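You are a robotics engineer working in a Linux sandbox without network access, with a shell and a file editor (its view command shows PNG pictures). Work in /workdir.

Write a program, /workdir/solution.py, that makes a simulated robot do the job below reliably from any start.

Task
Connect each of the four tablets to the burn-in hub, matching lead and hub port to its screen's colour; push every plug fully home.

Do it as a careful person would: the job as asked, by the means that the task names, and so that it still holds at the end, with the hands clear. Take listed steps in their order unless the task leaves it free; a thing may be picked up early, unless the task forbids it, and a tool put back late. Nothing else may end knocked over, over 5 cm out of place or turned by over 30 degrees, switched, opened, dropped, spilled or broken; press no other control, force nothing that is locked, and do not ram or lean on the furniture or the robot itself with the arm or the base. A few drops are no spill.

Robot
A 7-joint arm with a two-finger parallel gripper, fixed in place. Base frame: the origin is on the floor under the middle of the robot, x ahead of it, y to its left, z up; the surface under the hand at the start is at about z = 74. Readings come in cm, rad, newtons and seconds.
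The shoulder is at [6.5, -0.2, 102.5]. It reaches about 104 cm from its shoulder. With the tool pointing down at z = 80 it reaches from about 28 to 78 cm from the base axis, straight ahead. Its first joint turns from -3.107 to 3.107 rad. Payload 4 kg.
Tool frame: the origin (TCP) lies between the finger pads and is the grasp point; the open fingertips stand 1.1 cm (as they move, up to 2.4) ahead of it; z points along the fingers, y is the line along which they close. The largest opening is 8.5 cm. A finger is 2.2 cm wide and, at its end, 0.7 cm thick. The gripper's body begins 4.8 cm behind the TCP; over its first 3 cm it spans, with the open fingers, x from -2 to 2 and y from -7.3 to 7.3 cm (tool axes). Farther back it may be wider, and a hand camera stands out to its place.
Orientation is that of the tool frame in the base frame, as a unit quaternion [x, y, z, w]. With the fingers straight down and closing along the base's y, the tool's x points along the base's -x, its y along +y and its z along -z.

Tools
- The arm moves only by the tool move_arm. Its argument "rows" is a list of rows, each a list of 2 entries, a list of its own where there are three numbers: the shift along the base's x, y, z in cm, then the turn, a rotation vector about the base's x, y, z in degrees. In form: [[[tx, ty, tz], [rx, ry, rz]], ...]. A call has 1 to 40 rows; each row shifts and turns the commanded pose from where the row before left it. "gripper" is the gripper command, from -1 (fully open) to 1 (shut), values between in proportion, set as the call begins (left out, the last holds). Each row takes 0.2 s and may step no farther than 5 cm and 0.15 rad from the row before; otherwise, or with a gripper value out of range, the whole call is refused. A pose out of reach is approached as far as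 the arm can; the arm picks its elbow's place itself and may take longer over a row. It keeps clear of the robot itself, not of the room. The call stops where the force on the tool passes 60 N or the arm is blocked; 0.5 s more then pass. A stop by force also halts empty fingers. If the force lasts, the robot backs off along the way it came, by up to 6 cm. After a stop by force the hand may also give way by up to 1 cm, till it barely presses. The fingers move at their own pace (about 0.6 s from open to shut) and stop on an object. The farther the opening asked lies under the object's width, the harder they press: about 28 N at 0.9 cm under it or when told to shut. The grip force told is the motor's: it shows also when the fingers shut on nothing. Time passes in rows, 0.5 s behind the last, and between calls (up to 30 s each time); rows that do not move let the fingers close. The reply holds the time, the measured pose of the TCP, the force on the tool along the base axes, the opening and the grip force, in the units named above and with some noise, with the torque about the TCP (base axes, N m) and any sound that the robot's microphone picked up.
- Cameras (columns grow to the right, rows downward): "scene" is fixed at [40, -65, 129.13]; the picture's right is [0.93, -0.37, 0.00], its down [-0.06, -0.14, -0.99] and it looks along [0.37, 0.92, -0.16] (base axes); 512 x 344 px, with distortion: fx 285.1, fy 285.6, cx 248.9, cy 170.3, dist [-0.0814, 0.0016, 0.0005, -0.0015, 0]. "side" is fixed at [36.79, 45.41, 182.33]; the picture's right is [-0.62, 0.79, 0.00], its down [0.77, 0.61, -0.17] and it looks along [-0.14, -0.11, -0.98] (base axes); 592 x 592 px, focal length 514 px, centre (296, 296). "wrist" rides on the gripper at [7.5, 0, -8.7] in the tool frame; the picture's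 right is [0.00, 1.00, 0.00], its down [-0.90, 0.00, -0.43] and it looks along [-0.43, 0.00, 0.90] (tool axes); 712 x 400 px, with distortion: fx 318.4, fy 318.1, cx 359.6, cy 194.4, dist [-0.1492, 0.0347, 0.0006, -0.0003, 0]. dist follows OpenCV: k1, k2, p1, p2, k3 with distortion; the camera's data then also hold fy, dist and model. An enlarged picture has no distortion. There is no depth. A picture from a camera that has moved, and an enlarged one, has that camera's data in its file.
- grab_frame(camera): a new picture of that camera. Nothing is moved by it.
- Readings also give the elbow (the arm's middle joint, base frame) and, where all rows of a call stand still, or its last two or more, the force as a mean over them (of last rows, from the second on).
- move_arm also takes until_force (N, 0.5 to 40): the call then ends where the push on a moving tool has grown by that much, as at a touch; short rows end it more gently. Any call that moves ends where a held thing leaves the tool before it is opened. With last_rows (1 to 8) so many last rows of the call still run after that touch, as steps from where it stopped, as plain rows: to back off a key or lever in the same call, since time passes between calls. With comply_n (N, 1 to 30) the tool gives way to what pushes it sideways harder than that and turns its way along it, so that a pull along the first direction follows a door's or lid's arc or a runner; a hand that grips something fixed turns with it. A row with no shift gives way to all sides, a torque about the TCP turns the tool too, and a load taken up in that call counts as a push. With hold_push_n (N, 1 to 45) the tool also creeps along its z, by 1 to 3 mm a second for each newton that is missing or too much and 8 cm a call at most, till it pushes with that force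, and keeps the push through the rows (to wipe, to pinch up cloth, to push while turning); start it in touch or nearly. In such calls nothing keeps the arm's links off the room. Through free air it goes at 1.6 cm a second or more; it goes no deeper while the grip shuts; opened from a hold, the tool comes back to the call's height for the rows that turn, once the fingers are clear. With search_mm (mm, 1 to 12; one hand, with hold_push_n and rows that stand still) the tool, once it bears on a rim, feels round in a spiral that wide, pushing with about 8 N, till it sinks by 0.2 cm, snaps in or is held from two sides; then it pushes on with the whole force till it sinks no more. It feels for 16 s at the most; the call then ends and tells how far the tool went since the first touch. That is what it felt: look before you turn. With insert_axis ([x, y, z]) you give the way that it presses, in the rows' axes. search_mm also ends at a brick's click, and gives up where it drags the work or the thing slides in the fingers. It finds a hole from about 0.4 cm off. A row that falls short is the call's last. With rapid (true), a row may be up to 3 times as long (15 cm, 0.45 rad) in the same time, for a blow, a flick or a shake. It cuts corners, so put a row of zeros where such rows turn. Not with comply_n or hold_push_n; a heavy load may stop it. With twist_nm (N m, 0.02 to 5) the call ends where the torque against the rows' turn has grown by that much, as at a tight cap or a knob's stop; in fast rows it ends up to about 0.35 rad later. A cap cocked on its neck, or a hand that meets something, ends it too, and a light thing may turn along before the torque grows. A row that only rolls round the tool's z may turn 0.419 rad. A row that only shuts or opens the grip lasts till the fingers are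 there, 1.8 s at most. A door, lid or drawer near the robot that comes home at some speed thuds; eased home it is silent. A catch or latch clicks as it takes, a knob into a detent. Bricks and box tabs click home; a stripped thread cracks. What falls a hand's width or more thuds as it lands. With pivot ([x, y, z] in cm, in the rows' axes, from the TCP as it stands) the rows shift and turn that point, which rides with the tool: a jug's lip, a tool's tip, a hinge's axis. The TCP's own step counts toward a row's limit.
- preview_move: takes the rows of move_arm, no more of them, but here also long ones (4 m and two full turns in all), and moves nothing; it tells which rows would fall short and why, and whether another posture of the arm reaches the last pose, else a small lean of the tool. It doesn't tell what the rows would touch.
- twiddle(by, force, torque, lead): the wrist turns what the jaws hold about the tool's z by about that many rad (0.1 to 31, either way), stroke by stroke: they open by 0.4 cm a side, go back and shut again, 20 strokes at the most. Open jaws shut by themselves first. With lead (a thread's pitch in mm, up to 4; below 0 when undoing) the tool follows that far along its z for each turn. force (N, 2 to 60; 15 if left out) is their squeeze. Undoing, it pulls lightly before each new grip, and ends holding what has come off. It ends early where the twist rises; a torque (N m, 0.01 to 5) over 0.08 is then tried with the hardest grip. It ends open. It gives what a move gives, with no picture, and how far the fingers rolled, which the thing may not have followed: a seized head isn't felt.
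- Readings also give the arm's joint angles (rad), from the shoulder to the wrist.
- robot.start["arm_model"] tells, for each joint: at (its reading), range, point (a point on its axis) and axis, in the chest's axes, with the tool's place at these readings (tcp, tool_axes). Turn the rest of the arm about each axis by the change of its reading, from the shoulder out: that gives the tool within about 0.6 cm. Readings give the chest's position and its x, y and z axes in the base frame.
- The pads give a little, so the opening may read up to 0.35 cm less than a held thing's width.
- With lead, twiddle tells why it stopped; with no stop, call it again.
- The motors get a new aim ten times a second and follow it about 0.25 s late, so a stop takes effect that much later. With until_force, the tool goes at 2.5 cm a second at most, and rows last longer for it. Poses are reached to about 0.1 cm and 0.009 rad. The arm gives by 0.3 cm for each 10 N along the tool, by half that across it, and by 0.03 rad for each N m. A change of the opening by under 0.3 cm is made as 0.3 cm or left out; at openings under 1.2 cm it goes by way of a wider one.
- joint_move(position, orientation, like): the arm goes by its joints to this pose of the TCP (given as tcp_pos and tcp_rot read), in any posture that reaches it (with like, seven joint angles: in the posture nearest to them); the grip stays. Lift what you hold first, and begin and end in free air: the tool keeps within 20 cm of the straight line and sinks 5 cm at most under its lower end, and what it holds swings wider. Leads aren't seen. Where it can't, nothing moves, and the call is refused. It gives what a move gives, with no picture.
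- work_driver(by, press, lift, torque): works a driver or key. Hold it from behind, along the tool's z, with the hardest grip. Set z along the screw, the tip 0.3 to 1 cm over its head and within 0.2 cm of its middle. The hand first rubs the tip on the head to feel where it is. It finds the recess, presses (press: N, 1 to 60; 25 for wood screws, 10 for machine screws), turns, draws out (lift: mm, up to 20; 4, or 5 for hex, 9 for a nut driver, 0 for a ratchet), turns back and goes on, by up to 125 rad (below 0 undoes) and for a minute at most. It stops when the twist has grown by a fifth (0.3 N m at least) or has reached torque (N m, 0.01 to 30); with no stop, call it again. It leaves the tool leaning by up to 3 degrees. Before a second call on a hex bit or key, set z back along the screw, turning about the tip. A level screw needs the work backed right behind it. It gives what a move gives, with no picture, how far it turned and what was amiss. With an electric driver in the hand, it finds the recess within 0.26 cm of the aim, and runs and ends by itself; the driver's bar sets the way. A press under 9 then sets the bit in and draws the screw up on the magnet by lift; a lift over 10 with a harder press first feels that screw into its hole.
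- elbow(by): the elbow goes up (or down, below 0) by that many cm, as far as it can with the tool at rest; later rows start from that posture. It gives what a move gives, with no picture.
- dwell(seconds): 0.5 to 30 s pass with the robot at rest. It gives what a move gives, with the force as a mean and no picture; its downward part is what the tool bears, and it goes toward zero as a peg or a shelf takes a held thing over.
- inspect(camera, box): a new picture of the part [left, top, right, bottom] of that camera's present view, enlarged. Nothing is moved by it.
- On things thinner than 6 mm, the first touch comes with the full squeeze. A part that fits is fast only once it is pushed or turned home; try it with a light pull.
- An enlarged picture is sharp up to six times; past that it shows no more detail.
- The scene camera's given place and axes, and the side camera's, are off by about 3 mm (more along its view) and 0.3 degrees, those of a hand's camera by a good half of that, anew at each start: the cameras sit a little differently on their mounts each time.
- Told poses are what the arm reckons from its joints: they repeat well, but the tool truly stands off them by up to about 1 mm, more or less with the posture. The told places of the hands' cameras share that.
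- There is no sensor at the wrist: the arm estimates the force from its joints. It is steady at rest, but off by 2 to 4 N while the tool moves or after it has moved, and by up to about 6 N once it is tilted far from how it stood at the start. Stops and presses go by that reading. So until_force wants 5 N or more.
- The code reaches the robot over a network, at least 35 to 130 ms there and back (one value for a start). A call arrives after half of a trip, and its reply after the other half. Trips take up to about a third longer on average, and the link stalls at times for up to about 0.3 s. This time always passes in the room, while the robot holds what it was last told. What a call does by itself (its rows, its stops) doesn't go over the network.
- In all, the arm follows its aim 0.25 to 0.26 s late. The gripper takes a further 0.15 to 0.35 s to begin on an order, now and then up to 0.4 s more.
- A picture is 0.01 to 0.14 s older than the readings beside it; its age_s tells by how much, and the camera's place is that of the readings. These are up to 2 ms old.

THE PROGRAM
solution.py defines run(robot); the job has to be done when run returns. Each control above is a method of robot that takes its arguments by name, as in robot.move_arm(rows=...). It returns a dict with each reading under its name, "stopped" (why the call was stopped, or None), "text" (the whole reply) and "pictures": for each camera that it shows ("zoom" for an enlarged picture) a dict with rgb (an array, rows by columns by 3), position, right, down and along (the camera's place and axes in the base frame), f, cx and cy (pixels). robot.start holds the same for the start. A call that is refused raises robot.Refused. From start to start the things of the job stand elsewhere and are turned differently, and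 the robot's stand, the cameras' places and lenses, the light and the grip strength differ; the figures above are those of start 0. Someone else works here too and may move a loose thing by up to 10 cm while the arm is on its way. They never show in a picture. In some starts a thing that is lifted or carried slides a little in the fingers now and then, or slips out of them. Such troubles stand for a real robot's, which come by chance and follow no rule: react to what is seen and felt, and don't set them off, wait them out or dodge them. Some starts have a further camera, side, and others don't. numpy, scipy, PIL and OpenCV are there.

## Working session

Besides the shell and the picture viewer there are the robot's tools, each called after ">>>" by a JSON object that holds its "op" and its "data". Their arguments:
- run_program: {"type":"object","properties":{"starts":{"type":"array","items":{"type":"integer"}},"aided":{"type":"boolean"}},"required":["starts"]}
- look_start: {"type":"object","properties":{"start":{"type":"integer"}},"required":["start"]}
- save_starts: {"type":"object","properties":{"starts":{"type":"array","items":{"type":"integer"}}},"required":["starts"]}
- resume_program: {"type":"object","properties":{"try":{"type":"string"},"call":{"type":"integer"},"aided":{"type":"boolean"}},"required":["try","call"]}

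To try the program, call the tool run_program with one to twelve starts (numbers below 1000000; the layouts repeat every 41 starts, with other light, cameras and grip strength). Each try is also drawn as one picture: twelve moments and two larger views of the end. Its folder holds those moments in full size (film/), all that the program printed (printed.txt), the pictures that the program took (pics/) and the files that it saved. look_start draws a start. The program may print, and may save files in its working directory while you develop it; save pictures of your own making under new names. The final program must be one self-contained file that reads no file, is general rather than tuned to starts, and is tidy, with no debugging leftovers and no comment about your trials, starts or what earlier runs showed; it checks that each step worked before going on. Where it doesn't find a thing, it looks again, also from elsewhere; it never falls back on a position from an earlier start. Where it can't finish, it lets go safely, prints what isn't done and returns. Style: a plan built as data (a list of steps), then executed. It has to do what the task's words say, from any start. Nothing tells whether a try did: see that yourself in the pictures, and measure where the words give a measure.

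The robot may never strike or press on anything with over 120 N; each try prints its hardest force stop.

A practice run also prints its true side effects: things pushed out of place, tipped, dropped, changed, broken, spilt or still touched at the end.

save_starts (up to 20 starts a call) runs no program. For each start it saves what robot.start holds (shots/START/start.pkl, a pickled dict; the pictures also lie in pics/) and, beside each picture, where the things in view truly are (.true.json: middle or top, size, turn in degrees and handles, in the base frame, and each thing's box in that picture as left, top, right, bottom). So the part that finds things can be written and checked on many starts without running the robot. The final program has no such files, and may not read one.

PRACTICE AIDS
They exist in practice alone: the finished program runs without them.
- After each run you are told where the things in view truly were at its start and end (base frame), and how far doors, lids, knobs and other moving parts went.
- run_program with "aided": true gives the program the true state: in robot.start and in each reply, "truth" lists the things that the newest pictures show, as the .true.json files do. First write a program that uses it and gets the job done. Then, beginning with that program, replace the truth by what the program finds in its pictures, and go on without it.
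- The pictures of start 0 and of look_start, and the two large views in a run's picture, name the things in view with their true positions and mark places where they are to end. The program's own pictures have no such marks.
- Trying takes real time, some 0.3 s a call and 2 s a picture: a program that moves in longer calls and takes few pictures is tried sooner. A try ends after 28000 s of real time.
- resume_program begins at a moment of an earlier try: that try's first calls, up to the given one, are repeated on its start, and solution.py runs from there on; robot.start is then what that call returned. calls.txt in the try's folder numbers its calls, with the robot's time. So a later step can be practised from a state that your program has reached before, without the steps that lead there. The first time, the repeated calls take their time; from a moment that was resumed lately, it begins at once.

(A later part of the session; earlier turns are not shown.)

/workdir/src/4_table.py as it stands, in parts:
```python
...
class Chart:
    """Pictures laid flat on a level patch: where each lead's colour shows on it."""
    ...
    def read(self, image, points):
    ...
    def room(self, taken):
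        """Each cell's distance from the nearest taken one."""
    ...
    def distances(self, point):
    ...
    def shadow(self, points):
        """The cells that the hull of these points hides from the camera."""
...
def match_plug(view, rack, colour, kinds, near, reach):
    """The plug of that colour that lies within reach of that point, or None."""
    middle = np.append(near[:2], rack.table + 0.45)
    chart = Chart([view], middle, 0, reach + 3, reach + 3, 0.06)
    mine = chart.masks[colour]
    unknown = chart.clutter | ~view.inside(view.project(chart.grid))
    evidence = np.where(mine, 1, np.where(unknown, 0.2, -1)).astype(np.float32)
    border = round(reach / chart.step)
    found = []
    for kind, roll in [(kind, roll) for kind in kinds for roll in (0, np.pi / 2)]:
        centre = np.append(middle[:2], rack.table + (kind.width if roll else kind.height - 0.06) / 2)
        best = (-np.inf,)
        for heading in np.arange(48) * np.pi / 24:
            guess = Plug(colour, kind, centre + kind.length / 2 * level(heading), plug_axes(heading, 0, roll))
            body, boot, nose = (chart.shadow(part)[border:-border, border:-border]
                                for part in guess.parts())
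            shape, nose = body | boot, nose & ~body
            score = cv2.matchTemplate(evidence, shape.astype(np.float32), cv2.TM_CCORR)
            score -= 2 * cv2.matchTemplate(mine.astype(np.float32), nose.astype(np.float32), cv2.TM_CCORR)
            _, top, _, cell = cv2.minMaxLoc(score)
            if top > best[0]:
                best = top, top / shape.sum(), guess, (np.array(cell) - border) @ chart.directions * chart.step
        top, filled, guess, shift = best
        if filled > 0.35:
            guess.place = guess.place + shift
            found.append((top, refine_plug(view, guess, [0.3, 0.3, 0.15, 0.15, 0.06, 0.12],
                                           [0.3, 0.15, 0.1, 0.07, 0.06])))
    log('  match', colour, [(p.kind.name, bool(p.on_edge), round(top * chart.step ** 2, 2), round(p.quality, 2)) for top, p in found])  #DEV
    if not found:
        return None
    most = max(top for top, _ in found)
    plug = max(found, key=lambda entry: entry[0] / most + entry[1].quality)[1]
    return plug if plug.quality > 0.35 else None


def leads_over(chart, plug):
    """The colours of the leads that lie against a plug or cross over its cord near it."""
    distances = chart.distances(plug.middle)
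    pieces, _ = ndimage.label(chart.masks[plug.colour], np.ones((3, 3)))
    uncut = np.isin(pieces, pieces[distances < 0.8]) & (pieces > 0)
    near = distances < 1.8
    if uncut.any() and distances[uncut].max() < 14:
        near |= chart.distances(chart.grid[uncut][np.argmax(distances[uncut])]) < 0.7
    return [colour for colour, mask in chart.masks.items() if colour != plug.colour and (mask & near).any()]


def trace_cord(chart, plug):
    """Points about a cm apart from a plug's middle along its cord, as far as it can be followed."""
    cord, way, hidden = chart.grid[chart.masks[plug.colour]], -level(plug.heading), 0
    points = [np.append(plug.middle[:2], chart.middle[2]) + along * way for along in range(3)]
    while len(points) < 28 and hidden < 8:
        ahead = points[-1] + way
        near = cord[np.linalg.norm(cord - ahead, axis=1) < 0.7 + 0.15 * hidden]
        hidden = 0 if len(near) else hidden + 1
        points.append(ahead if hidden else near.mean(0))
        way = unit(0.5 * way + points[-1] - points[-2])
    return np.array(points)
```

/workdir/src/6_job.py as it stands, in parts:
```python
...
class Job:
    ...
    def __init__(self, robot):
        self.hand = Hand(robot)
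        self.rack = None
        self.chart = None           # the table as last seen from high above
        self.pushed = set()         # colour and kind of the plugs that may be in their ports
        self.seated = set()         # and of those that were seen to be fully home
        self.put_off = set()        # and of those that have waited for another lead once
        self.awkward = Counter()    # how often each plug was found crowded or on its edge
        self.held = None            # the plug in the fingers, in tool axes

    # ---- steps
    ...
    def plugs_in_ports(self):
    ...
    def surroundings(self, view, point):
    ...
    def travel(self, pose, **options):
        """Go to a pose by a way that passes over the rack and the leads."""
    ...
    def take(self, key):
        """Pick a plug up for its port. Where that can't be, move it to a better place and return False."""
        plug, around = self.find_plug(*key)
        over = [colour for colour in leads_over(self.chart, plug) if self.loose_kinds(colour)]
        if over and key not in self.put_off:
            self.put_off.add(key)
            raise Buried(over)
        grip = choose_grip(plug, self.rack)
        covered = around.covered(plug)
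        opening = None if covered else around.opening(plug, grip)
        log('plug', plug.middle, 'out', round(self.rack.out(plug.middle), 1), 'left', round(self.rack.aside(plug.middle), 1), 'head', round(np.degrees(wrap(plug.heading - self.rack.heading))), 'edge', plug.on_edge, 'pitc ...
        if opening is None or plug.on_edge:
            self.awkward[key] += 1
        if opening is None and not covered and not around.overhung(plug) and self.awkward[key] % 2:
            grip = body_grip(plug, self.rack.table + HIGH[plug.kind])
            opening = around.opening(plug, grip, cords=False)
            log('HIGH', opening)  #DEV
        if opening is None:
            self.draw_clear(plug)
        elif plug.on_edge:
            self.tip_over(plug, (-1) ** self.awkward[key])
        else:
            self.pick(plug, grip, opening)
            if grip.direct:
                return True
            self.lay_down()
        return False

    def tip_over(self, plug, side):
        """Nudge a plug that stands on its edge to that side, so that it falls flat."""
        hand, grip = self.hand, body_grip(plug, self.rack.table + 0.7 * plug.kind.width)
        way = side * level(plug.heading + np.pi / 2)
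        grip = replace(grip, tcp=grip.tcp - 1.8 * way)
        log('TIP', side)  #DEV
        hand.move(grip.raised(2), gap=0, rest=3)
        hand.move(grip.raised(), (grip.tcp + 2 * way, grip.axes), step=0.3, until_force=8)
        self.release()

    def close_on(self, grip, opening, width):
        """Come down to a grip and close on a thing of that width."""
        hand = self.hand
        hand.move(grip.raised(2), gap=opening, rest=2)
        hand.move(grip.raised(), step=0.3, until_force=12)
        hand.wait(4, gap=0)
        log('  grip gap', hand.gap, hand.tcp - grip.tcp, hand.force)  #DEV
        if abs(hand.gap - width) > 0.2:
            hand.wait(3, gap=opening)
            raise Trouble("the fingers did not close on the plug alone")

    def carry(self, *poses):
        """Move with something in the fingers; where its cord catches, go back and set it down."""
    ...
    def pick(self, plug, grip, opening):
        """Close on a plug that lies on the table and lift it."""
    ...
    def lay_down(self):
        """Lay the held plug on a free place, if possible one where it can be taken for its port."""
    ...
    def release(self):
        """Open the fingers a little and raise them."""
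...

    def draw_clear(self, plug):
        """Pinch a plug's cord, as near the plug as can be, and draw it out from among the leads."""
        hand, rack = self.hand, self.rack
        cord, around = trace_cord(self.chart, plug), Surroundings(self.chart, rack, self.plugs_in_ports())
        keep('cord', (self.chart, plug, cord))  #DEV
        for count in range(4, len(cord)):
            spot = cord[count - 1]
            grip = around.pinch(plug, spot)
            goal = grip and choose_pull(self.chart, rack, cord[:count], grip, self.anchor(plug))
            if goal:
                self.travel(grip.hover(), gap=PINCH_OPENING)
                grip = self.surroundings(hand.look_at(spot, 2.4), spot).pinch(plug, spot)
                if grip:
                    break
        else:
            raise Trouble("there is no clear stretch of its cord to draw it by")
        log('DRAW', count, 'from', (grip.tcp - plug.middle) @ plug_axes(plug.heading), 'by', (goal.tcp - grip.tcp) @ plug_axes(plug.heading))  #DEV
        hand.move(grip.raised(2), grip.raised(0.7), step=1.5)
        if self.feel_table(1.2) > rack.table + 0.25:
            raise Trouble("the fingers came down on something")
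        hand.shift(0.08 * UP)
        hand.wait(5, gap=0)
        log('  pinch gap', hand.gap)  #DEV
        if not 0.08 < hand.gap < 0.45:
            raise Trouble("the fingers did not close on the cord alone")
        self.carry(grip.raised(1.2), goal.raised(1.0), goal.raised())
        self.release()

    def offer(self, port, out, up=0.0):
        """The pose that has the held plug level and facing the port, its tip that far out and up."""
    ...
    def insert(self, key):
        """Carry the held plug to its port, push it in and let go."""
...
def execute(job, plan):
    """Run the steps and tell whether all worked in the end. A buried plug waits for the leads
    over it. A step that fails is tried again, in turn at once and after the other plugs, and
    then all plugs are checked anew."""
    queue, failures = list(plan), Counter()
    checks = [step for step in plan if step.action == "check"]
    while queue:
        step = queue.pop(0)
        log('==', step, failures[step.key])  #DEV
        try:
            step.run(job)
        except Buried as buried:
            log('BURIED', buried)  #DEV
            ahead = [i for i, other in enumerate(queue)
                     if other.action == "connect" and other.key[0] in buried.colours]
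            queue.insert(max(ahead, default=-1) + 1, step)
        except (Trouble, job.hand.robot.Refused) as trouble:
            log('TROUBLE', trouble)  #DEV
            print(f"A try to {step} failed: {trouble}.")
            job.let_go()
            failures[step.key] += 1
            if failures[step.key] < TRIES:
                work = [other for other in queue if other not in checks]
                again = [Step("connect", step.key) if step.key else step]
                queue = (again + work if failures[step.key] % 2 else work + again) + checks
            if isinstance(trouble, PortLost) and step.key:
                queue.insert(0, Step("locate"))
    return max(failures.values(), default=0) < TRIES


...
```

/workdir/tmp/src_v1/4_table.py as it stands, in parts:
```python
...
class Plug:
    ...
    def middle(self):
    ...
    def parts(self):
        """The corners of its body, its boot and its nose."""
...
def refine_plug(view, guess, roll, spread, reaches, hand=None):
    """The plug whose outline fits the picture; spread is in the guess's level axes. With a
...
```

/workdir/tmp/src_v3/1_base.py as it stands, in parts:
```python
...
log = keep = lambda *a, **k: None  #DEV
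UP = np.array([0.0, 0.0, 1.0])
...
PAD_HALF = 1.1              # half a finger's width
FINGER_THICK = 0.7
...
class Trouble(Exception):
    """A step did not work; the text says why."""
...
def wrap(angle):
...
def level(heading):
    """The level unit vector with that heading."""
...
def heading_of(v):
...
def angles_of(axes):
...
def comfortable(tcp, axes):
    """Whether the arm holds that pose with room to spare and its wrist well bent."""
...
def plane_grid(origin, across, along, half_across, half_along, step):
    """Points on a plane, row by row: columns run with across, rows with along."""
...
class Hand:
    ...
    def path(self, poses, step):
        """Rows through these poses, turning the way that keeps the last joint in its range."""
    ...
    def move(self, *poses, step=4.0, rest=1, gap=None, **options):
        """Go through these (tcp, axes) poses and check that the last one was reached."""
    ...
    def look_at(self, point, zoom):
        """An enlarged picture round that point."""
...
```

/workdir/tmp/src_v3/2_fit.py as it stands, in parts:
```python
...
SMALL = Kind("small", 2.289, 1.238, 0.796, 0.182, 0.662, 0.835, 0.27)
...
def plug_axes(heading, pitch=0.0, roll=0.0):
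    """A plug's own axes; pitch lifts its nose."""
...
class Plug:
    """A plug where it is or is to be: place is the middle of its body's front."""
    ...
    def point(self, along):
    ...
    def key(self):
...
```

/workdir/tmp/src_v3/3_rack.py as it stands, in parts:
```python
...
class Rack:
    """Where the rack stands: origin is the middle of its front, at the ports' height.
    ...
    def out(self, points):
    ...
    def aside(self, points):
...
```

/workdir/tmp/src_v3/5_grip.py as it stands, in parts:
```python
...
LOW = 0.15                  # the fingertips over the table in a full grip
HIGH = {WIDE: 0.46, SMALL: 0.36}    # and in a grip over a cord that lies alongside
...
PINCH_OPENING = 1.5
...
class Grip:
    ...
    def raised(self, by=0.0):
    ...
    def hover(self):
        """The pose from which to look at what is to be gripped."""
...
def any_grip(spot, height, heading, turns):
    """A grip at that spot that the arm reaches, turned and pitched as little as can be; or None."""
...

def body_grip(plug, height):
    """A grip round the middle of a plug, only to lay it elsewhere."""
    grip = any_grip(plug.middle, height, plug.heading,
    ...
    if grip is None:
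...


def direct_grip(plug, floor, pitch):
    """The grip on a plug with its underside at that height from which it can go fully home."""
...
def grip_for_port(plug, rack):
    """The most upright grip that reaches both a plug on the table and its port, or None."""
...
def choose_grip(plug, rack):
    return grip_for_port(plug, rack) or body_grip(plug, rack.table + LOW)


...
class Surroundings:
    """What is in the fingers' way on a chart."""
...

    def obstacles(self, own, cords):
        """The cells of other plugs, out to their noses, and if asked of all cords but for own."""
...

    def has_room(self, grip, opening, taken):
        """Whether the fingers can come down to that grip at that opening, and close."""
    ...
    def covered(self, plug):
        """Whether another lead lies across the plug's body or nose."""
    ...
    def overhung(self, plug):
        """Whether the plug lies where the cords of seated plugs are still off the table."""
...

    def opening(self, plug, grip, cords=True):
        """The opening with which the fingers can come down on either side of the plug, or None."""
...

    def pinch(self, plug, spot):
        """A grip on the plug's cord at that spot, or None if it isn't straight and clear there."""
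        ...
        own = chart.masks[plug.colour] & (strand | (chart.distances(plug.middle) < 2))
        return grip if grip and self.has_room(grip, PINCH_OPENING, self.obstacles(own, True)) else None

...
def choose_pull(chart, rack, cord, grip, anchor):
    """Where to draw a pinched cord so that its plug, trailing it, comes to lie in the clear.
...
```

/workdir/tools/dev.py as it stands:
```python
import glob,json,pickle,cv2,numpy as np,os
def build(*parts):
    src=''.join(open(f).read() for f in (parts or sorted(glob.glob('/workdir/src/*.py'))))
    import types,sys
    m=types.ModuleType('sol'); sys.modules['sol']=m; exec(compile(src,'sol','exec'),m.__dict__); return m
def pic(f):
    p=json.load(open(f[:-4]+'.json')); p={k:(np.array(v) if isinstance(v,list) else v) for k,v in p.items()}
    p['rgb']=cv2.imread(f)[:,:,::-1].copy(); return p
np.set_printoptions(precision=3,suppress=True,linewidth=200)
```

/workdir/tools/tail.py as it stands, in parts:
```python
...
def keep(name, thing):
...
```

```bash
cd /workdir && python tools/summ.py 024 | cut -c1-330; grep -E "HIGH|DRAW|LAY|TIP|BURIED|TROUBLE|==.*(connect|locate)|plug \[|plan" runs/024_start49/log.txt | cut -c1-170 | head -48; cat tools/charts.py; python tools/charts.py runs/024_start49 30 400
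```

```text
024_start102 snaps 8 checks 16 depth -0.01 0.02 ang 1.1 q 0.92 port share 0.64 doubt 0.058 held n 8 q 1.00 202:HIGH 206:LAY
024_start111 snaps 8 checks 16 depth -0.00 0.01 ang 0.6 q 0.87 port share 0.61 doubt 0.058 held n 8 q 1.00 251:HIGH 255:LAY 310:DRAW
024_start141 snaps 8 checks 16 depth -0.01 0.03 ang 0.6 q 0.90 port share 0.67 doubt 0.056 held n 8 q 1.00 
024_start158 snaps 8 checks 16 depth 0.00 0.02 ang 0.7 q 0.95 port share 0.76 doubt 0.055 held n 8 q 1.00 54:BURIED 102:BURIED 113:BURIED 350:DRAW 371:LAY
024_start165 snaps 8 checks 16 depth 0.00 0.02 ang 0.8 q 0.93 port share 0.87 doubt 0.054 held n 8 q 0.88 92:DRAW 146:HIGH 150:LAY 204:BURIED
024_start194 snaps 8 checks 16 depth 0.01 0.02 ang 1.0 q 0.92 port share 0.89 doubt 0.054 held n 8 q 1.00 95:BURIED 145:BURIED 193:DRAW 248:HIGH 252:LAY
024_start197 snaps 8 checks 16 depth -0.01 0.02 ang 0.8 q 0.90 port share 0.77 doubt 0.058 held n 8 q 1.00 132:TROUBLE the plug was not found 184:TROUBLE the plug was not found 271:BURIED 282:BURIED 331:BURIED 343:DRAW 401:HIGH 405:LAY 458:HIGH 462:LAY
024_start34 snaps 8 checks 16 depth -0.01 0.01 ang 0.8 q 0.86 port share 0.63 doubt 0.057 held n 8 q 1.00 56:BURIED 217:BURIED 228:BURIED 238:BURIED 287:DRAW 306:DRAW 401:HIGH 405:LAY
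024_start36 snaps 8 checks 16 depth -0.01 0.02 ang 1.0 q 0.98 port share 0.72 doubt 0.054 held n 8 q 1.00 1:joint_move 173:BURIED 221:HIGH 225:LAY 277:HIGH 281:LAY
024_start37 snaps 8 checks 16 depth -0.00 0.02 ang 1.3 q 0.96 port share 0.84 doubt 0.054 held n 8 q 1.00 206:HIGH 210:LAY
024_start39 snaps 8 checks 16 depth 0.01 0.02 ang 0.5 q 0.96 port share 0.69 doubt 0.054 held n 8 q 0.93 91:DRAW 258:HIGH 262:LAY
024_start49 snaps 6 checks 12 depth -0.00 0.02 ang 0.8 q 0.84 port share 0.67 doubt 0.058 held n 6 q 1.00 93:BURIED 140:HIGH 140:TROUBLE there is no clear stretch of its cord to draw it  152:TROUBLE there is no clear stretch of its cord to draw it  164:HIGH 164:TROUBLE there is no clear stretch of its cord to draw it  178:TROUBL
[  0     0] == locate 0
[ 43    46] plan [('red', 'wide', 8), ('yellow', 'wide', 14), ('yellow', 'small', 19), ('red', 'small', 22), ('blue', 'wide', 24), ('green', 'wide', 27), ('blue', 'small'
[ 43    46] == connect the wide red plug 0
[ 54    60] plug [48.773 15.088 74.595] out 7.7 left 2.0 head 35 edge False pitch -0.0 direct True covered False 2.8
[ 82    91] == connect the wide yellow plug 0
[ 93   100] BURIED it lies under the red lead
[ 93   100] == connect the small yellow plug 0
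[104   109] plug [38.297  7.165 74.2  ] out 18.2 left -6.0 head -26 edge False pitch -0.0 direct True covered False 2.4
[130   148] == connect the small red plug 0
[140   158] plug [38.953 17.607 74.503] out 17.6 left 4.4 head 93 edge False pitch -0.0 direct True covered False None
[140   158] HIGH None
[140   158] TROUBLE there is no clear stretch of its cord to draw it by
[142   163] == connect the small red plug 1
[152   173] plug [38.947 17.618 74.495] out 17.6 left 4.5 head 93 edge False pitch -0.0 direct True covered False None
[152   173] TROUBLE there is no clear stretch of its cord to draw it by
[154   178] == connect the wide yellow plug 0
[164   187] plug [42.315 18.193 74.482] out 14.2 left 5.0 head 54 edge False pitch -0.0 direct True covered False None
[164   187] HIGH None
[164   187] TROUBLE there is no clear stretch of its cord to draw it by
[166   191] == connect the wide yellow plug 1
[178   202] plug [42.303 18.184 74.459] out 14.2 left 5.0 head 54 edge False pitch -0.0 direct True covered False None
[178   202] TROUBLE there is no clear stretch of its cord to draw it by
[180   206] == connect the wide blue plug 0
[191   215] BURIED it lies under the red and yellow lead
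[191   215] == connect the wide green plug 0
[202   225] plug [43.01  36.867 74.653] out 13.6 left 23.7 head 21 edge False pitch -0.0 direct True covered False 2.8
[230   265] == connect the small blue plug 0
[241   275] BURIED it lies under the yellow lead
[241   275] == connect the small green plug 0
[251   284] plug [37.838 49.68  74.462] out 18.8 left 36.5 head 78 edge False pitch -0.0 direct True covered False 2.5
[278   322] == connect the small red plug 2
[288   331] BURIED it lies under the yellow lead
[288   331] == connect the wide yellow plug 2
[298   341] plug [42.308 18.176 74.443] out 14.2 left 5.0 head 54 edge False pitch -0.0 direct True covered False None
[298   341] HIGH None
[298   341] TROUBLE there is no clear stretch of its cord to draw it by
[300   345] == connect the wide yellow plug 3
[310   353] plug [42.313 18.181 74.451] out 14.2 left 5.0 head 54 edge False pitch -0.0 direct True covered False None
[310   353] TROUBLE there is no clear stretch of its cord to draw it by
[312   358] == connect the small red plug 2
[322   367] plug [38.911 17.608 74.482] out 17.6 left 4.4 head 93 edge False pitch -0.0 direct True covered False None
[322   367] HIGH None
[322   367] TROUBLE there is no clear stretch of its cord to draw it by
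[324   372] == connect the small red plug 3
[334   382] plug [38.93  17.6   74.421] out 17.6 left 4.4 head 93 edge False pitch -0.0 direct True covered False None
[334   382] TROUBLE there is no clear stretch of its cord to draw it by
[336   387] == connect the small blue plug 0
[347   398] plug [ 42.845 -13.438  74.431] out 13.6 left -26.6 head 23 edge False pitch -0.0 direct True covered True None
import sys,cv2,glob,numpy as np
# charts.py run first last : chart + hover side by side for each hover in the call range
d=sys.argv[1]; lo,hi=int(sys.argv[2]),int(sys.argv[3])
num=lambda f:int(f[-7:-4])
charts=sorted(glob.glob(d+'/chart_*.png')); rows=[]
for h in sorted(glob.glob(d+'/hover_*.png')):
    if lo<=num(h)<=hi:
        c=[c for c in charts if num(c)<num(h)][-1]
        a=cv2.imread(c)[:330,150:920]; b=cv2.imread(h); b=cv2.resize(b,None,fx=330/b.shape[0],fy=330/b.shape[0])[:330,100:490]
        cv2.putText(a,h[-7:-4],(5,20),0,0.6,(0,0,0),2); rows.append(np.hstack([a,b]))
cv2.imwrite('/workdir/tmp/a.png',np.vstack(rows))
```

View /workdir/tmp/a.png

```text
read_image /workdir/tmp/a.png failed: ret.returncode=1, ret.stderr=b'convert: the picture is 1160x5940 pixels; each side may be at most 4096\n'
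```

```bash
cd /workdir && python tools/charts.py runs/024_start49 50 170; cp tmp/a.png tmp/b.png; python tools/charts.py runs/024_start197 80 135; sed -n '/== connect the wide yellow plug 0/,/TROUBLE/p' runs/024_start197/log.txt | cut -c1-200; grep "joint_move" runs/024_start36/log.txt | cut -c1-300
```

```text
[ 80    88] == connect the wide yellow plug 0
[ 88    91]   match yellow [('wide', False, 3.59, 0.94), ('wide', True, 3.12, 0.74), ('small', False, 3.14, 0.52), ('small', True, 2.58, 0.94)]
[ 89    91]   match yellow [('wide', False, 2.14, 0.5), ('wide', True, 3.22, 0.89), ('small', False, 3.38, 1.0), ('small', True, 2.87, 1.0)]
[ 91    97]   match yellow [('wide', False, 3.71, 0.54), ('wide', True, 3.02, 0.45), ('small', False, 3.38, 0.96), ('small', True, 2.42, 0.46)]
[ 93   100]   match yellow [('wide', False, 2.31, 0.34), ('wide', True, 2.65, 0.7), ('small', False, 3.19, 1.0), ('small', True, 2.3, 0.46)]
[112   114]   match yellow [('wide', False, 4.92, 1.0), ('wide', True, 4.29, 0.95), ('small', False, 3.97, 0.47), ('small', True, 3.4, 0.49)]
[113   114]   match yellow [('wide', False, 2.36, 0.48), ('wide', True, 2.8, 0.84), ('small', False, 3.89, 1.0), ('small', True, 3.97, 1.0)]
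[114   114]   match yellow []
[116   121]   match yellow [('wide', False, 3.71, 0.54), ('wide', True, 2.98, 0.45), ('small', False, 3.38, 0.96), ('small', True, 2.42, 0.36)]
[118   124]   match yellow [('wide', False, 2.25, 0.28), ('wide', True, 2.64, 0.41), ('small', False, 3.18, 0.99), ('small', True, 2.29, 0.88)]
[126   127]   match yellow [('wide', False, 4.23, 0.95), ('wide', True, 4.05, 0.9), ('small', False, 3.36, 0.51), ('small', True, 2.96, 0.49)]
[127   127]   match yellow [('wide', False, 2.2, 0.44), ('wide', True, 3.2, 0.91), ('small', False, 3.37, 1.0), ('small', True, 2.84, 0.88)]
[128   127]   match yellow []
[130   134]   match yellow [('wide', False, 3.73, 0.54), ('wide', True, 3.0, 0.45), ('small', False, 3.4, 0.96), ('small', True, 2.41, 0.46)]
[132   137]   match yellow [('wide', False, 2.3, 0.44), ('wide', True, 2.66, 0.95), ('small', False, 3.16, 0.93), ('small', True, 2.29, 1.0)]
[132   137] TROUBLE the plug was not found
[  1     0] joint_move refused it found no way there; nothing moved [ 1.328  0.26  -0.66   1.611  0.162  1.325  1.131]
```

View /workdir/tmp/b.png

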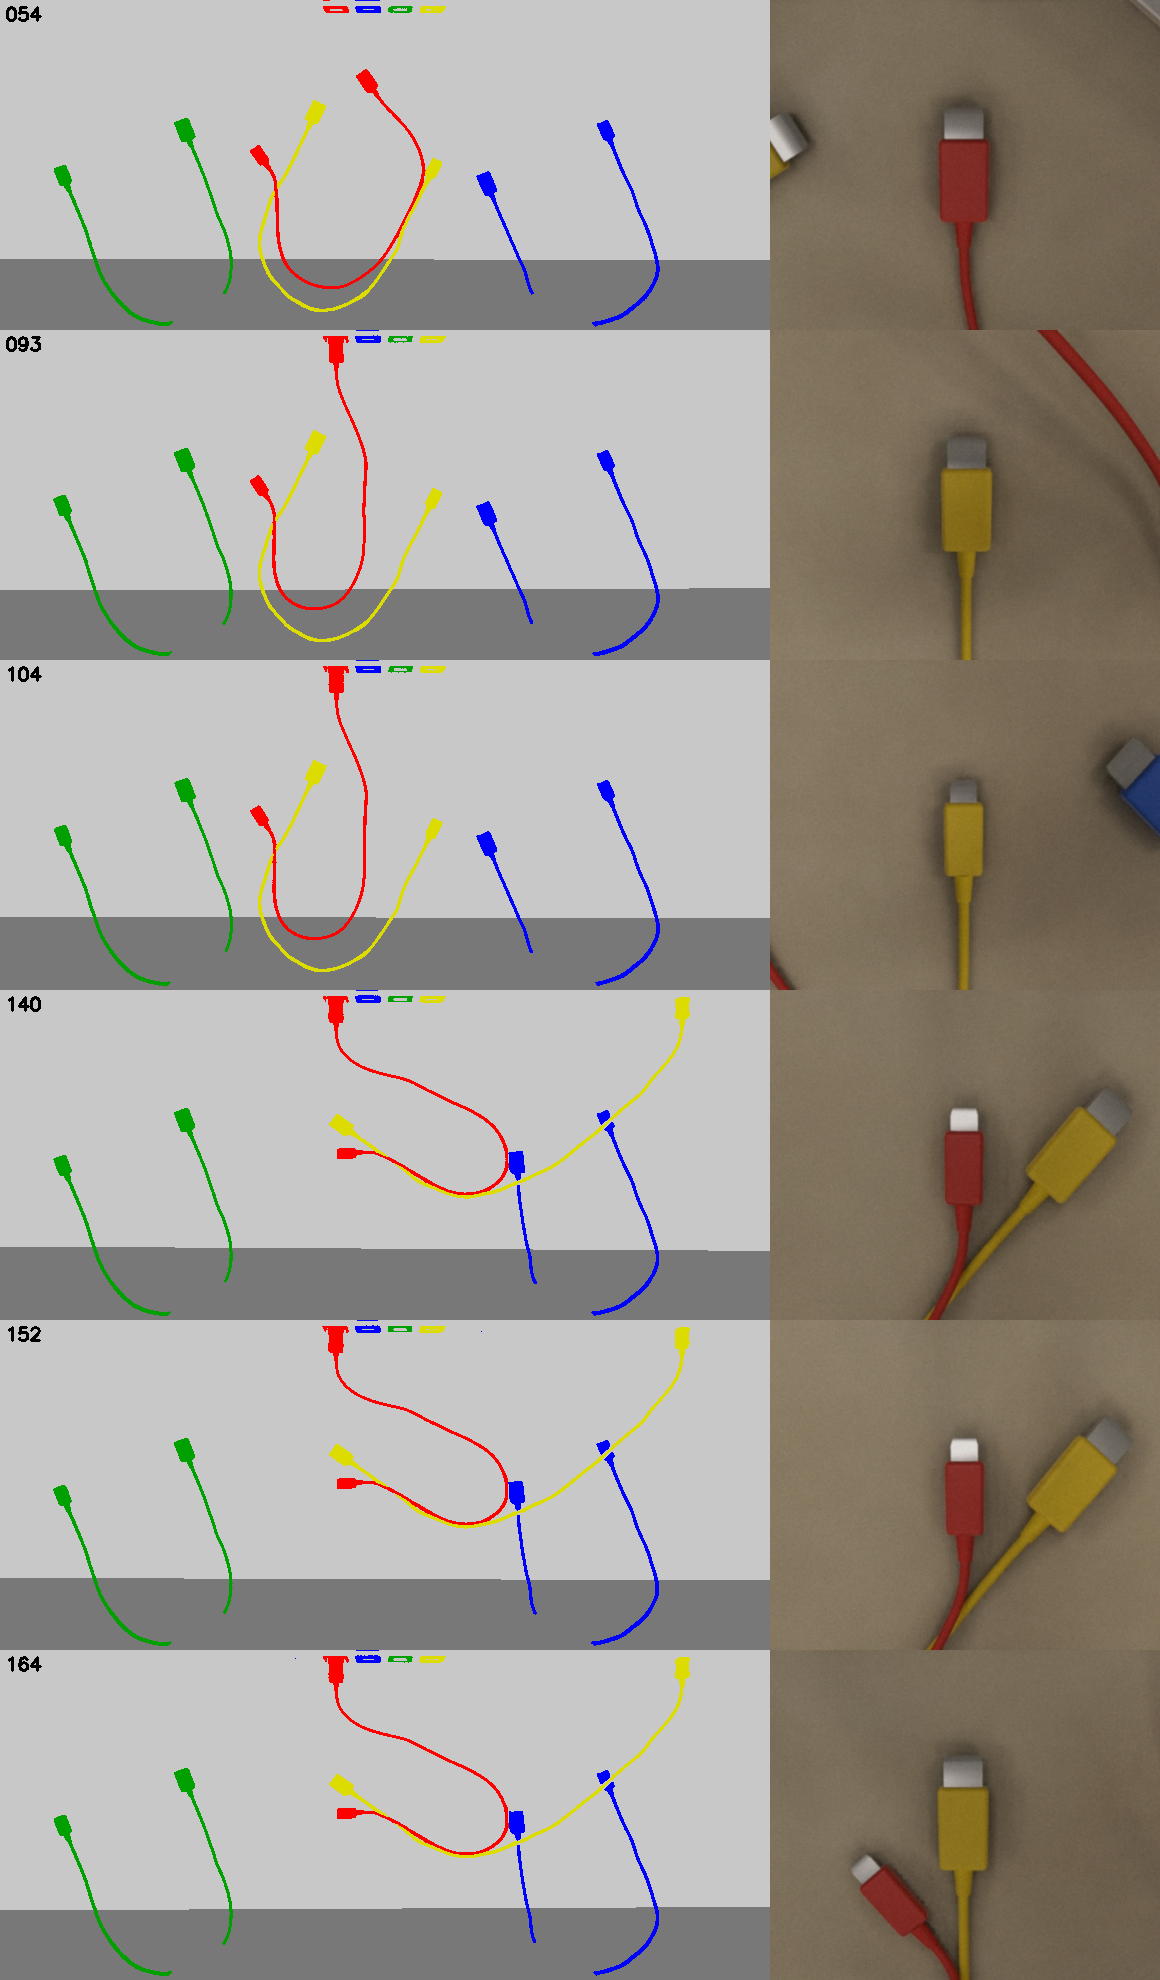

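View /workdir/tmp/a.png

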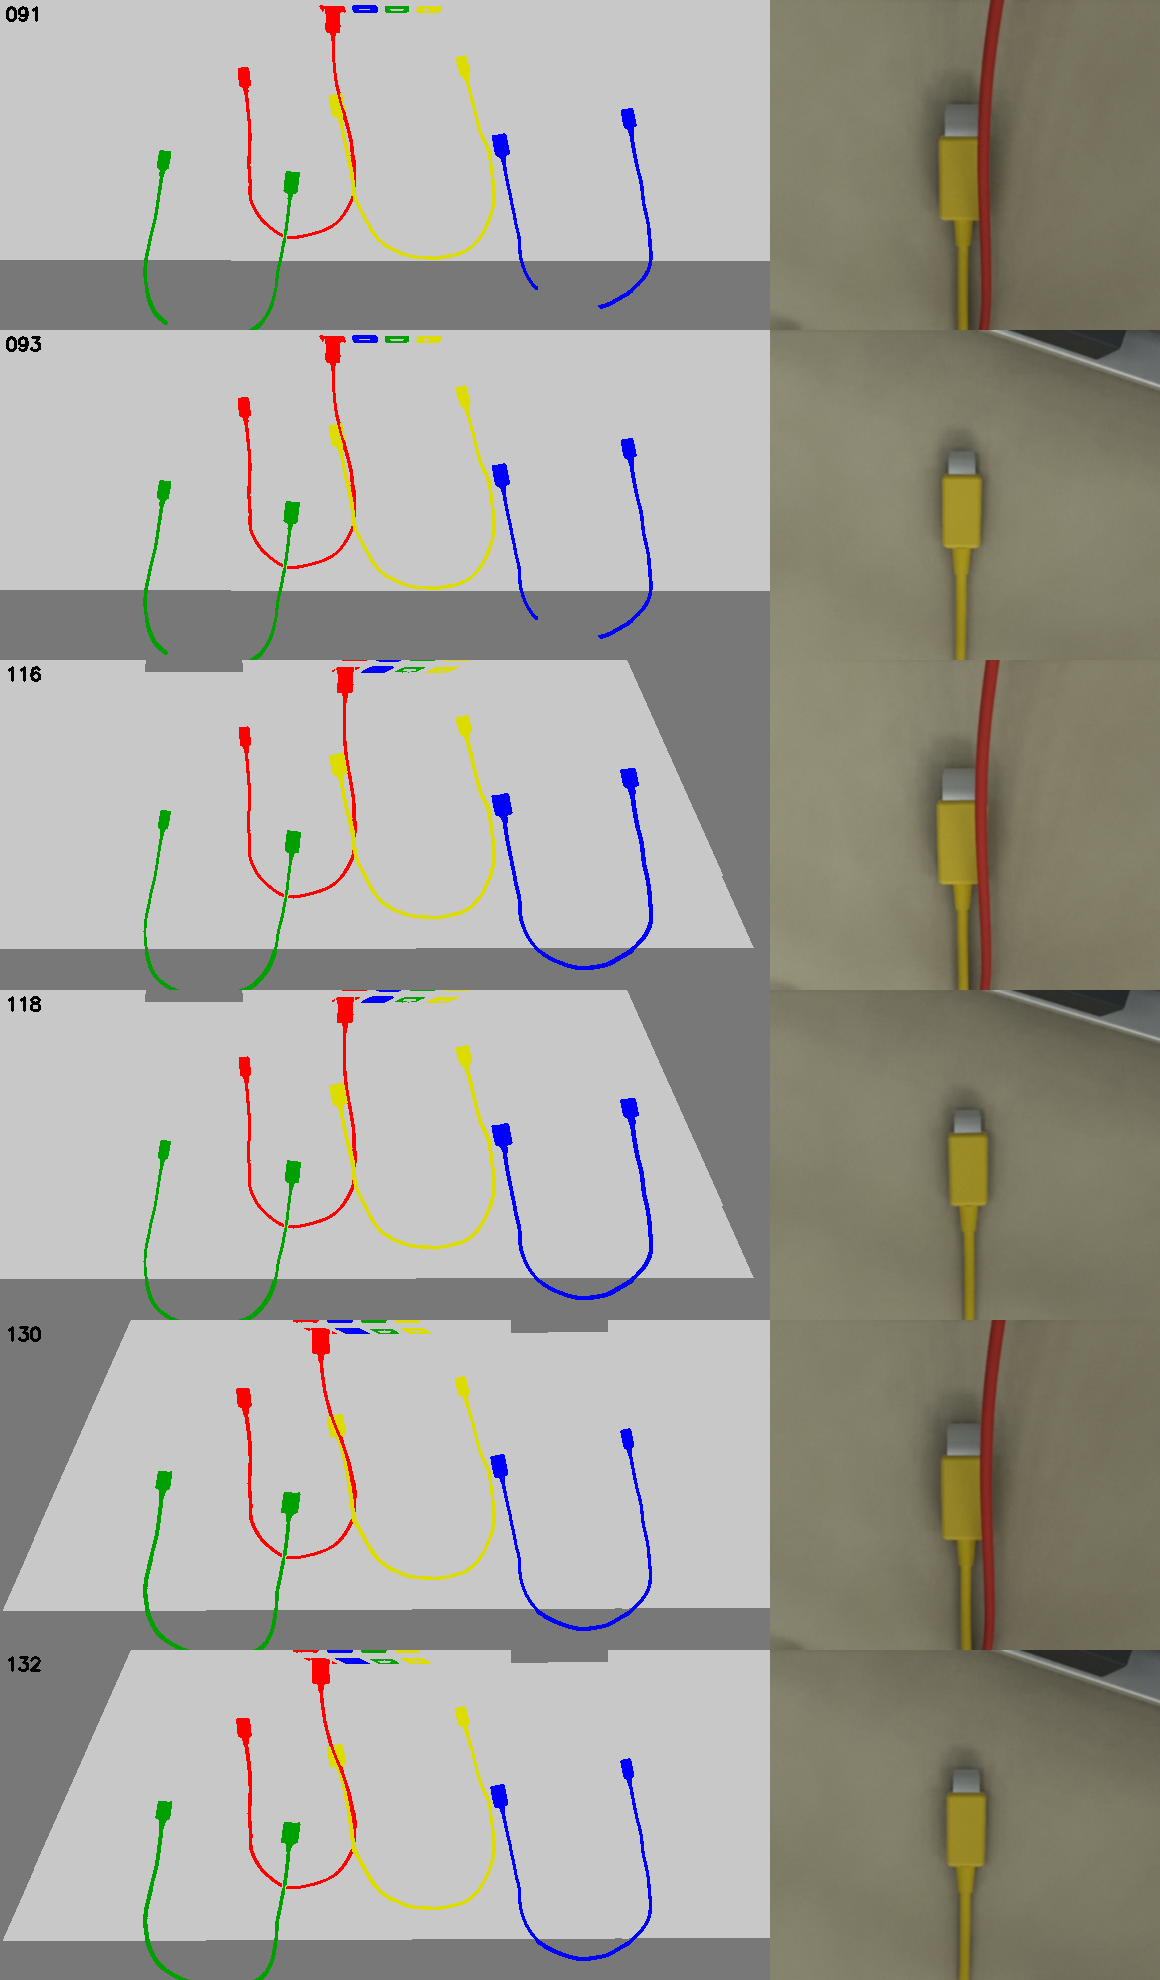

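```bash
cd /workdir && python - <<'EOF'
import glob,re
n=0
for f in sorted(glob.glob('runs/0[12][2-9]_start*/log.txt')):
    L=open(f).read().splitlines()
    for i,l in enumerate(L):
        if '  match' not in l: continue
        e=eval(l[l.index('[(') if '[(' in l else l.rindex('['):])
        if not e or len(e[0])!=4: continue
        n+=1
        most=max(x[2] for x in e)
        a=max(e,key=lambda x:x[2]/most+x[3]); b=max(e,key=lambda x:x[2])
        if a[0]!=b[0]: print(f[5:17],l[:4],e)
print(n)
EOF
cat > tools/drawdbg.py <<'EOF'
import sys; sys.path.insert(0,'/workdir/tools')
from dev import *
m=build()
def load(f):
    c,p,cord=pickle.load(open(f,'rb'))
    ch=m.Chart.__new__(m.Chart); ch.middle,ch.step,ch.eye,ch.directions=c['middle'],c['step'],c['eye'],c['directions']
    h,w=c['shape']; ch.grid=m.plane_grid(ch.middle,*ch.directions,(w//2)*ch.step,(h//2)*ch.step,ch.step)
    ch.masks={k:np.unpackbits(v)[:h*w].reshape(h,w).astype(bool) for k,v in c['masks'].items()}
    ch.clutter=np.any(list(ch.masks.values()),axis=0); ch.seen=np.ones((h,w),bool)
    plug=m.Plug(**dict(p,kind=m.WIDE if p['kind']=='wide' else m.SMALL))
    heading=m.heading_of(ch.directions[1]); rack=m.Rack(ch.middle+22*ch.directions[1]+2.8*m.UP,heading)
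    return ch,plug,rack
if __name__=='__main__':
    for f,left in zip(sys.argv[1::2],sys.argv[2::2]):
        ch,plug,rack=load(f); cord=m.trace_cord(ch,plug); ar=m.Surroundings(ch,rack,[])
        anchor=None if left=='n' else rack.point(0,float(left),3.1)
        print(f,plug.colour,len(cord))
        for count in range(4,len(cord)):
            spot=cord[count-1]; g=ar.pinch(plug,spot)
            st=ch.grid[ch.masks[plug.colour]&(ch.distances(spot)<1.3)]
            sp=np.sqrt(np.linalg.eigvalsh(np.cov(st[:,:2].T))) if len(st)>2 else None
            print(count,round(rack.out(spot),1),round(rack.aside(spot),1),round(len(st)*ch.step**2,2),sp,g is not None, g and m.choose_pull(ch,rack,cord[:count],g,anchor) is not None)
EOF
python tools/drawdbg.py runs/024_start49/cord_140.pkl 5.4 runs/024_start49/cord_164.pkl -33.5
```

```text
024_start197 [ 91 [('wide', False, 3.71, 0.54), ('wide', True, 3.02, 0.45), ('small', False, 3.38, 0.96), ('small', True, 2.42, 0.46)]
024_start197 [116 [('wide', False, 3.71, 0.54), ('wide', True, 2.98, 0.45), ('small', False, 3.38, 0.96), ('small', True, 2.42, 0.36)]
024_start197 [130 [('wide', False, 3.73, 0.54), ('wide', True, 3.0, 0.45), ('small', False, 3.4, 0.96), ('small', True, 2.41, 0.46)]
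024_start197 [145 [('wide', False, 3.69, 0.54), ('wide', True, 3.02, 0.45), ('small', False, 3.36, 0.96), ('small', True, 2.41, 0.46)]
024_start197 [168 [('wide', False, 3.72, 0.54), ('wide', True, 2.98, 0.45), ('small', False, 3.4, 0.96), ('small', True, 2.41, 0.46)]
024_start197 [182 [('wide', False, 3.75, 0.54), ('wide', True, 2.99, 0.45), ('small', False, 3.38, 0.96), ('small', True, 2.39, 0.46)]
1790
runs/024_start49/cord_140.pkl red 28
4 17.5 1.5 0.88 [0.126 0.732] False None
5 17.7 0.6 0.78 [0.101 0.786] False None
6 18.1 -0.4 0.82 [0.1   0.753] False None
7 18.5 -1.2 0.88 [0.102 0.712] False None
8 19.0 -2.1 0.91 [0.103 0.783] False None
9 19.5 -3.0 0.95 [0.109 0.762] False None
10 20.0 -3.8 1.04 [0.118 0.733] False None
11 20.6 -4.7 1.14 [0.127 0.753] False None
12 21.0 -5.5 1.04 [0.122 0.717] False None
13 21.5 -6.4 0.91 [0.105 0.755] False None
14 21.9 -7.3 0.85 [0.097 0.761] False None
15 22.2 -8.3 0.86 [0.105 0.771] False None
16 22.4 -9.2 0.88 [0.106 0.766] False None
17 22.4 -10.2 0.85 [0.101 0.74 ] False None
18 22.3 -11.1 0.86 [0.107 0.77 ] False None
19 22.0 -12.1 0.96 [0.124 0.736] False None
20 21.6 -12.9 1.05 [0.131 0.74 ] False None
21 21.0 -13.7 1.05 [0.134 0.746] False None
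22 20.3 -14.3 1.12 [0.141 0.761] False None
23 19.5 -14.7 1.09 [0.15  0.711] False None
24 18.8 -14.8 1.02 [0.138 0.722] False None
25 17.8 -14.8 1.01 [0.124 0.777] False None
26 16.9 -14.6 1.05 [0.132 0.73 ] False None
27 16.0 -14.3 1.08 [0.128 0.757] False None
runs/024_start49/cord_164.pkl yellow 28
4 15.9 2.6 1.21 [0.138 0.768] False None
5 16.5 1.8 1.15 [0.128 0.756] False None
6 17.1 1.0 1.07 [0.125 0.711] False None
7 17.5 0.3 0.79 [0.118 0.6  ] False None
8 17.8 -0.3 0.52 [0.103 0.457] False None
9 18.5 -1.1 0.26 [0.069 0.977] False None
10 19.2 -2.0 0.55 [0.092 0.58 ] False None
11 19.8 -2.8 0.88 [0.106 0.712] False None
12 20.5 -3.6 1.07 [0.124 0.741] False None
13 21.0 -4.5 1.08 [0.126 0.752] False None
14 21.4 -5.3 1.01 [0.114 0.765] False None
15 21.8 -6.2 0.94 [0.105 0.755] False None
16 22.2 -7.2 0.94 [0.105 0.749] False None
17 22.5 -8.2 0.96 [0.111 0.748] False None
18 22.7 -9.1 0.95 [0.115 0.743] False None
19 22.7 -10.1 0.95 [0.111 0.748] False None
20 22.6 -11.0 0.99 [0.118 0.735] False None
21 22.4 -12.0 1.09 [0.124 0.75 ] False None
22 22.2 -13.0 1.11 [0.126 0.736] False None
23 21.9 -13.9 1.09 [0.125 0.757] False None
24 21.6 -14.9 1.15 [0.129 0.765] False None
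25 21.2 -15.7 1.09 [0.129 0.739] False None
26 20.8 -16.7 1.09 [0.131 0.781] False None
27 20.4 -17.6 1.09 [0.124 0.747] False None
```

```bash
cd /workdir && cp -r src tmp/src_v4 && python - <<'EOF'
def sub(f,a,b):
    s=open(f).read(); assert s.count(a)==1,(f,a,s.count(a)); open(f,'w').write(s.replace(a,b))
def between(f,a,b,new):
    s=open(f).read(); i=s.index(a); j=s.index(b,i); open(f,'w').write(s[:i]+new+s[j:])
T='src/4_table.py'; G='src/5_grip.py'; J='src/6_job.py'
between(T,"    found = []\n    for kind, roll in","def leads_over",'''    best = (-np.inf,)
    for kind, roll, heading in product(kinds, (0, np.pi / 2), np.arange(48) * np.pi / 24):
        centre = np.append(middle[:2], rack.table + (kind.width if roll else kind.height - 0.06) / 2)
        guess = Plug(colour, kind, centre + kind.length / 2 * level(heading), plug_axes(heading, 0, roll))
        body, boot, nose = (chart.shadow(part)[border:-border, border:-border] for part in guess.parts())
        shape, nose = (body | boot).astype(np.float32), (nose & ~body).astype(np.float32)
        score = cv2.matchTemplate(evidence, shape, cv2.TM_CCORR)
        score -= 2 * cv2.matchTemplate(mine.astype(np.float32), nose, cv2.TM_CCORR)
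        _, top, _, cell = cv2.minMaxLoc(score)
        if top > best[0]:
            shift = (np.array(cell) - border) @ chart.directions * chart.step
            best = top, top / shape.sum(), replace(guess, place=guess.place + shift)
    _, filled, guess = best
    if filled < 0.35:
        return None
    plug = refine_plug(view, guess, [0.3, 0.3, 0.15, 0.15, 0.06, 0.12], [0.3, 0.15, 0.1, 0.07, 0.06])
    log('  match', colour, plug.kind.name, 'EDGE' * plug.on_edge, round(best[0] * chart.step ** 2, 2), round(filled, 2), round(plug.quality, 2))  #DEV
    return plug if plug.quality > 0.35 else None


''')
sub(T,"while len(points) < 28 and hidden < 8:","while len(points) < 40 and hidden < 8:")
sub(T,'''    """The plug of that colour that lies within reach of that point, or None."""
''','''    """The plug of that colour that lies within reach of that point, or None: every kind is
    tried at every heading, flat and on its edge."""
    if not kinds:
        return None
''')
between(G,"def body_grip(","def direct_grip",'''def body_grip(plug, spot, height):
    """A grip round a plug at that spot, only to move it elsewhere; or None."""
    return any_grip(spot, height, plug.heading, (0, np.pi, 0.25, -0.25, np.pi + 0.25, np.pi - 0.25, 0.5, -0.5))


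''')
sub(G,'''    return grip_for_port(plug, rack) or body_grip(plug, rack.table + LOW)
''','''    grip = grip_for_port(plug, rack) or body_grip(plug, plug.middle, rack.table + LOW)
    if grip is None:
        raise Trouble("the plug is out of reach")
    return grip
''')
between(G,"    def obstacles(","    def has_room",'''    def obstacles(self, own, cords=True, noses=True):
        """The cells of other plugs, if asked out to their noses, and if asked of the cords;
        the cells marked as own are left out."""
        others = self.chart.clutter & ~own
        others = cv2.morphologyEx(others.astype(np.uint8), cv2.MORPH_OPEN, np.ones((2, 2))) > 0
        plugs = np.any([self.chart.room(~(mask & others)) > 0.45 for mask in self.chart.masks.values()], axis=0)
        return (self.chart.room(plugs) < (1.3 if noses else 0.6)) | (others & cords)

    def round_plug(self, plug, **which):
        """The obstacles other than that plug and the start of its cord."""
        chart, (body, boot, _) = self.chart, plug.parts()
        outline = chart.shadow(body) | chart.shadow(np.vstack([boot, boot - plug.axes[:, 0]]))
        return self.obstacles((chart.room(outline) < 0.3) & chart.masks[plug.colour], **which)

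''')
between(G,"    def opening(","    def pinch",'''    def opening(self, plug, grip, **which):
        """The opening with which the fingers can come down on either side of the plug, or None."""
        taken, across = self.round_plug(plug, **which), np.ptp(plug.parts()[0] @ grip.axes[:, 1]) + 0.1
        return next((gap for gap in (across + 1.2, across + 0.7) if self.has_room(grip, gap, taken)), None)

''')
sub(G,"self.obstacles(own, True)","self.obstacles(own)")
between(J,"        grip = choose_grip(plug, self.rack)\n        covered","    def close_on",'''        grip = choose_grip(plug, self.rack)
        opening = None if plug.on_edge or around.covered(plug) else around.opening(plug, grip)
        log('plug', plug.middle, 'out', round(self.rack.out(plug.middle), 1), 'left', round(self.rack.aside(plug.middle), 1), 'head', round(np.degrees(wrap(plug.heading - self.rack.heading))), 'edge', plug.on_edge, 'pitch', angles_of(grip.axes)[1].round(2), 'direct', grip.direct, 'covered', around.covered(plug), opening and round(opening, 1))  #DEV
        if opening is None:
            self.free(plug, around)
            return False
        self.pick(plug, grip, opening)
        if not grip.direct:
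            self.lay_down()
        return grip.direct

    def free(self, plug, around):
        """Move a plug that can't be gripped as it lies, by another means each time if there is one."""
        self.awkward[plug.key] += 1
        gentle = [self.lift_aside, self.draw_clear][::1 if self.awkward[plug.key] % 2 else -1]
        if plug.on_edge and not around.covered(plug):
            means = [self.shove, self.draw_clear]
        else:
            means = gentle + [self.shove] if self.awkward[plug.key] % 4 else [self.shove] + gentle
        if not any(mean(plug, around) for mean in means):
            raise Trouble("there is no room for the fingers at the plug or its cord")

    def lift_aside(self, plug, around):
        """Take a plug by its upper half, over the cords beside it, and lay it elsewhere."""
        if plug.on_edge or around.covered(plug) or around.overhung(plug):
            return False
        for noses, spot in product((True, False), (plug.middle, plug.place)):
            grip = body_grip(plug, spot, self.rack.table + HIGH[plug.kind])
            opening = grip and around.opening(plug, grip, cords=False, noses=noses)
            if opening:
                log('HIGH', noses, spot is plug.place, opening)  #DEV
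                self.pick(plug, grip, opening)
                self.lay_down()
                return True
        return False

    def shove(self, plug, around):
        """Push a plug along with the shut fingers, from its nose or from a side. One that stands
        on its edge is pushed near its top, so that it falls flat."""
        hand, kind = self.hand, plug.kind
        height = self.rack.table + (0.7 * kind.width if plug.on_edge else HIGH[kind])
        ways = [(level(plug.heading + turn), kind.width / 2 + FINGER_THICK) for turn in (np.pi / 2, -np.pi / 2)]
        if not plug.on_edge:
            ways.insert(0, (-level(plug.heading), kind.length / 2 + kind.nose + PAD_HALF))
        first = self.shoves % len(ways)
        taken = around.round_plug(plug, cords=False)
        for way, touch in ways[first:] + ways[:first]:
            start = any_grip(plug.middle - (touch + 0.5) * way, height, plug.heading, (0, np.pi))
            end = start and replace(start, tcp=start.tcp + 4.5 * way)
            if (start and around.has_room(start, 0, taken) and comfortable(*end.raised())
                    and 3.5 < self.rack.out(plug.middle + 4 * way) < 26):
                log('SHOVE', way @ plug_axes(plug.heading))  #DEV
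                self.shoves += 1
                hand.move(start.raised(2), gap=0, rest=3)
                hand.move(start.raised(), end.raised(), step=0.3, until_force=8)
                hand.shift(-0.4 * way + 5 * UP, step=1.5)
                return True
        return False

''')
sub(J,'''        self.awkward = Counter()    # how often each plug was found crowded or on its edge
''','''        self.awkward = Counter()    # how often each plug was found crowded or on its edge
        self.shoves = 0             # how often a plug was shoved
''')
between(J,"    def draw_clear(","        log('DRAW'",'''    def draw_clear(self, plug, _):
        """Pinch a plug's cord, as near the plug as can be, and draw it out from among the leads."""
        hand, rack = self.hand, self.rack
        cord, around = trace_cord(self.chart, plug), Surroundings(self.chart, rack, self.plugs_in_ports())
        keep('cord', (self.chart, plug, cord))  #DEV
        for count in range(4, len(cord)):
            spot = cord[count - 1]
            grip = around.pinch(plug, spot)
            goal = grip and choose_pull(self.chart, rack, cord[:count], grip, self.anchor(plug))
            if goal:
                self.travel(grip.hover(), gap=PINCH_OPENING)
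                grip = self.surroundings(hand.look_at(spot, 2.4), spot).pinch(plug, spot)
                if grip:
                    break
        else:
            return False
''')
sub(J,'''        self.carry(grip.raised(1.2), goal.raised(1.0), goal.raised())
        self.release()
''','''        self.carry(grip.raised(1.2), goal.raised(1.0), goal.raised())
        self.release()
        return True
''')
sub(J,'''            ahead = [i for i, other in enumerate(queue)
                     if other.action == "connect" and other.key[0] in buried.colours]
            queue.insert(max(ahead, default=-1) + 1, step)
''','''            count = max((i + 1 for i, other in enumerate(queue)
                         if other.action == "connect" and other.key[0] in buried.colours), default=0)
            waiting = (step.key, (step.key[0], SMALL))
            queue[:count] = sorted([step] + queue[:count], key=lambda other: other.key in waiting)
''')
sub(J,'''A buried plug waits for the leads
    over it. A step''','''A buried plug waits for the leads
    over it, and so does the small plug that would drag it along. A step''')
EOF
python tools/drawdbg.py runs/024_start49/cord_140.pkl 5.4 runs/024_start49/cord_164.pkl -33.5 | awk '$1>26 || /runs/'
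```

```text
runs/024_start49/cord_140.pkl red 40
27 16.0 -14.3 1.08 [0.128 0.757] False None
28 15.2 -13.8 1.05 [0.123 0.771] True True
29 14.4 -13.3 0.99 [0.123 0.739] True True
30 13.8 -12.6 1.02 [0.116 0.763] True True
31 13.2 -11.8 0.99 [0.114 0.749] True True
32 12.7 -11.0 0.98 [0.109 0.753] True True
33 12.2 -10.1 0.96 [0.109 0.76 ] True True
34 11.8 -9.2 0.95 [0.107 0.747] True True
35 11.4 -8.3 0.98 [0.11  0.755] True True
36 11.0 -7.3 0.96 [0.108 0.747] True True
37 10.5 -6.4 0.95 [0.107 0.74 ] True True
38 10.1 -5.5 0.95 [0.107 0.768] True True
39 9.6 -4.6 0.92 [0.104 0.739] True True
runs/024_start49/cord_164.pkl yellow 40
27 20.4 -17.6 1.09 [0.124 0.747] False None
28 19.9 -18.5 1.07 [0.119 0.747] False None
29 19.5 -19.4 1.04 [0.116 0.762] False None
30 19.1 -20.3 1.02 [0.119 0.749] True True
31 18.5 -21.1 1.04 [0.118 0.745] True True
32 17.9 -21.9 1.01 [0.114 0.743] True True
33 17.3 -22.7 1.01 [0.113 0.766] True True
34 16.7 -23.5 1.01 [0.111 0.756] True True
35 16.1 -24.2 1.02 [0.116 0.76 ] True True
36 15.4 -25.0 1.04 [0.118 0.76 ] False None
37 14.8 -25.8 0.98 [0.115 0.71 ] False None
38 14.2 -26.5 0.85 [0.102 0.763] False None
39 13.4 -27.3 0.84 [0.097 0.769] False None
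```

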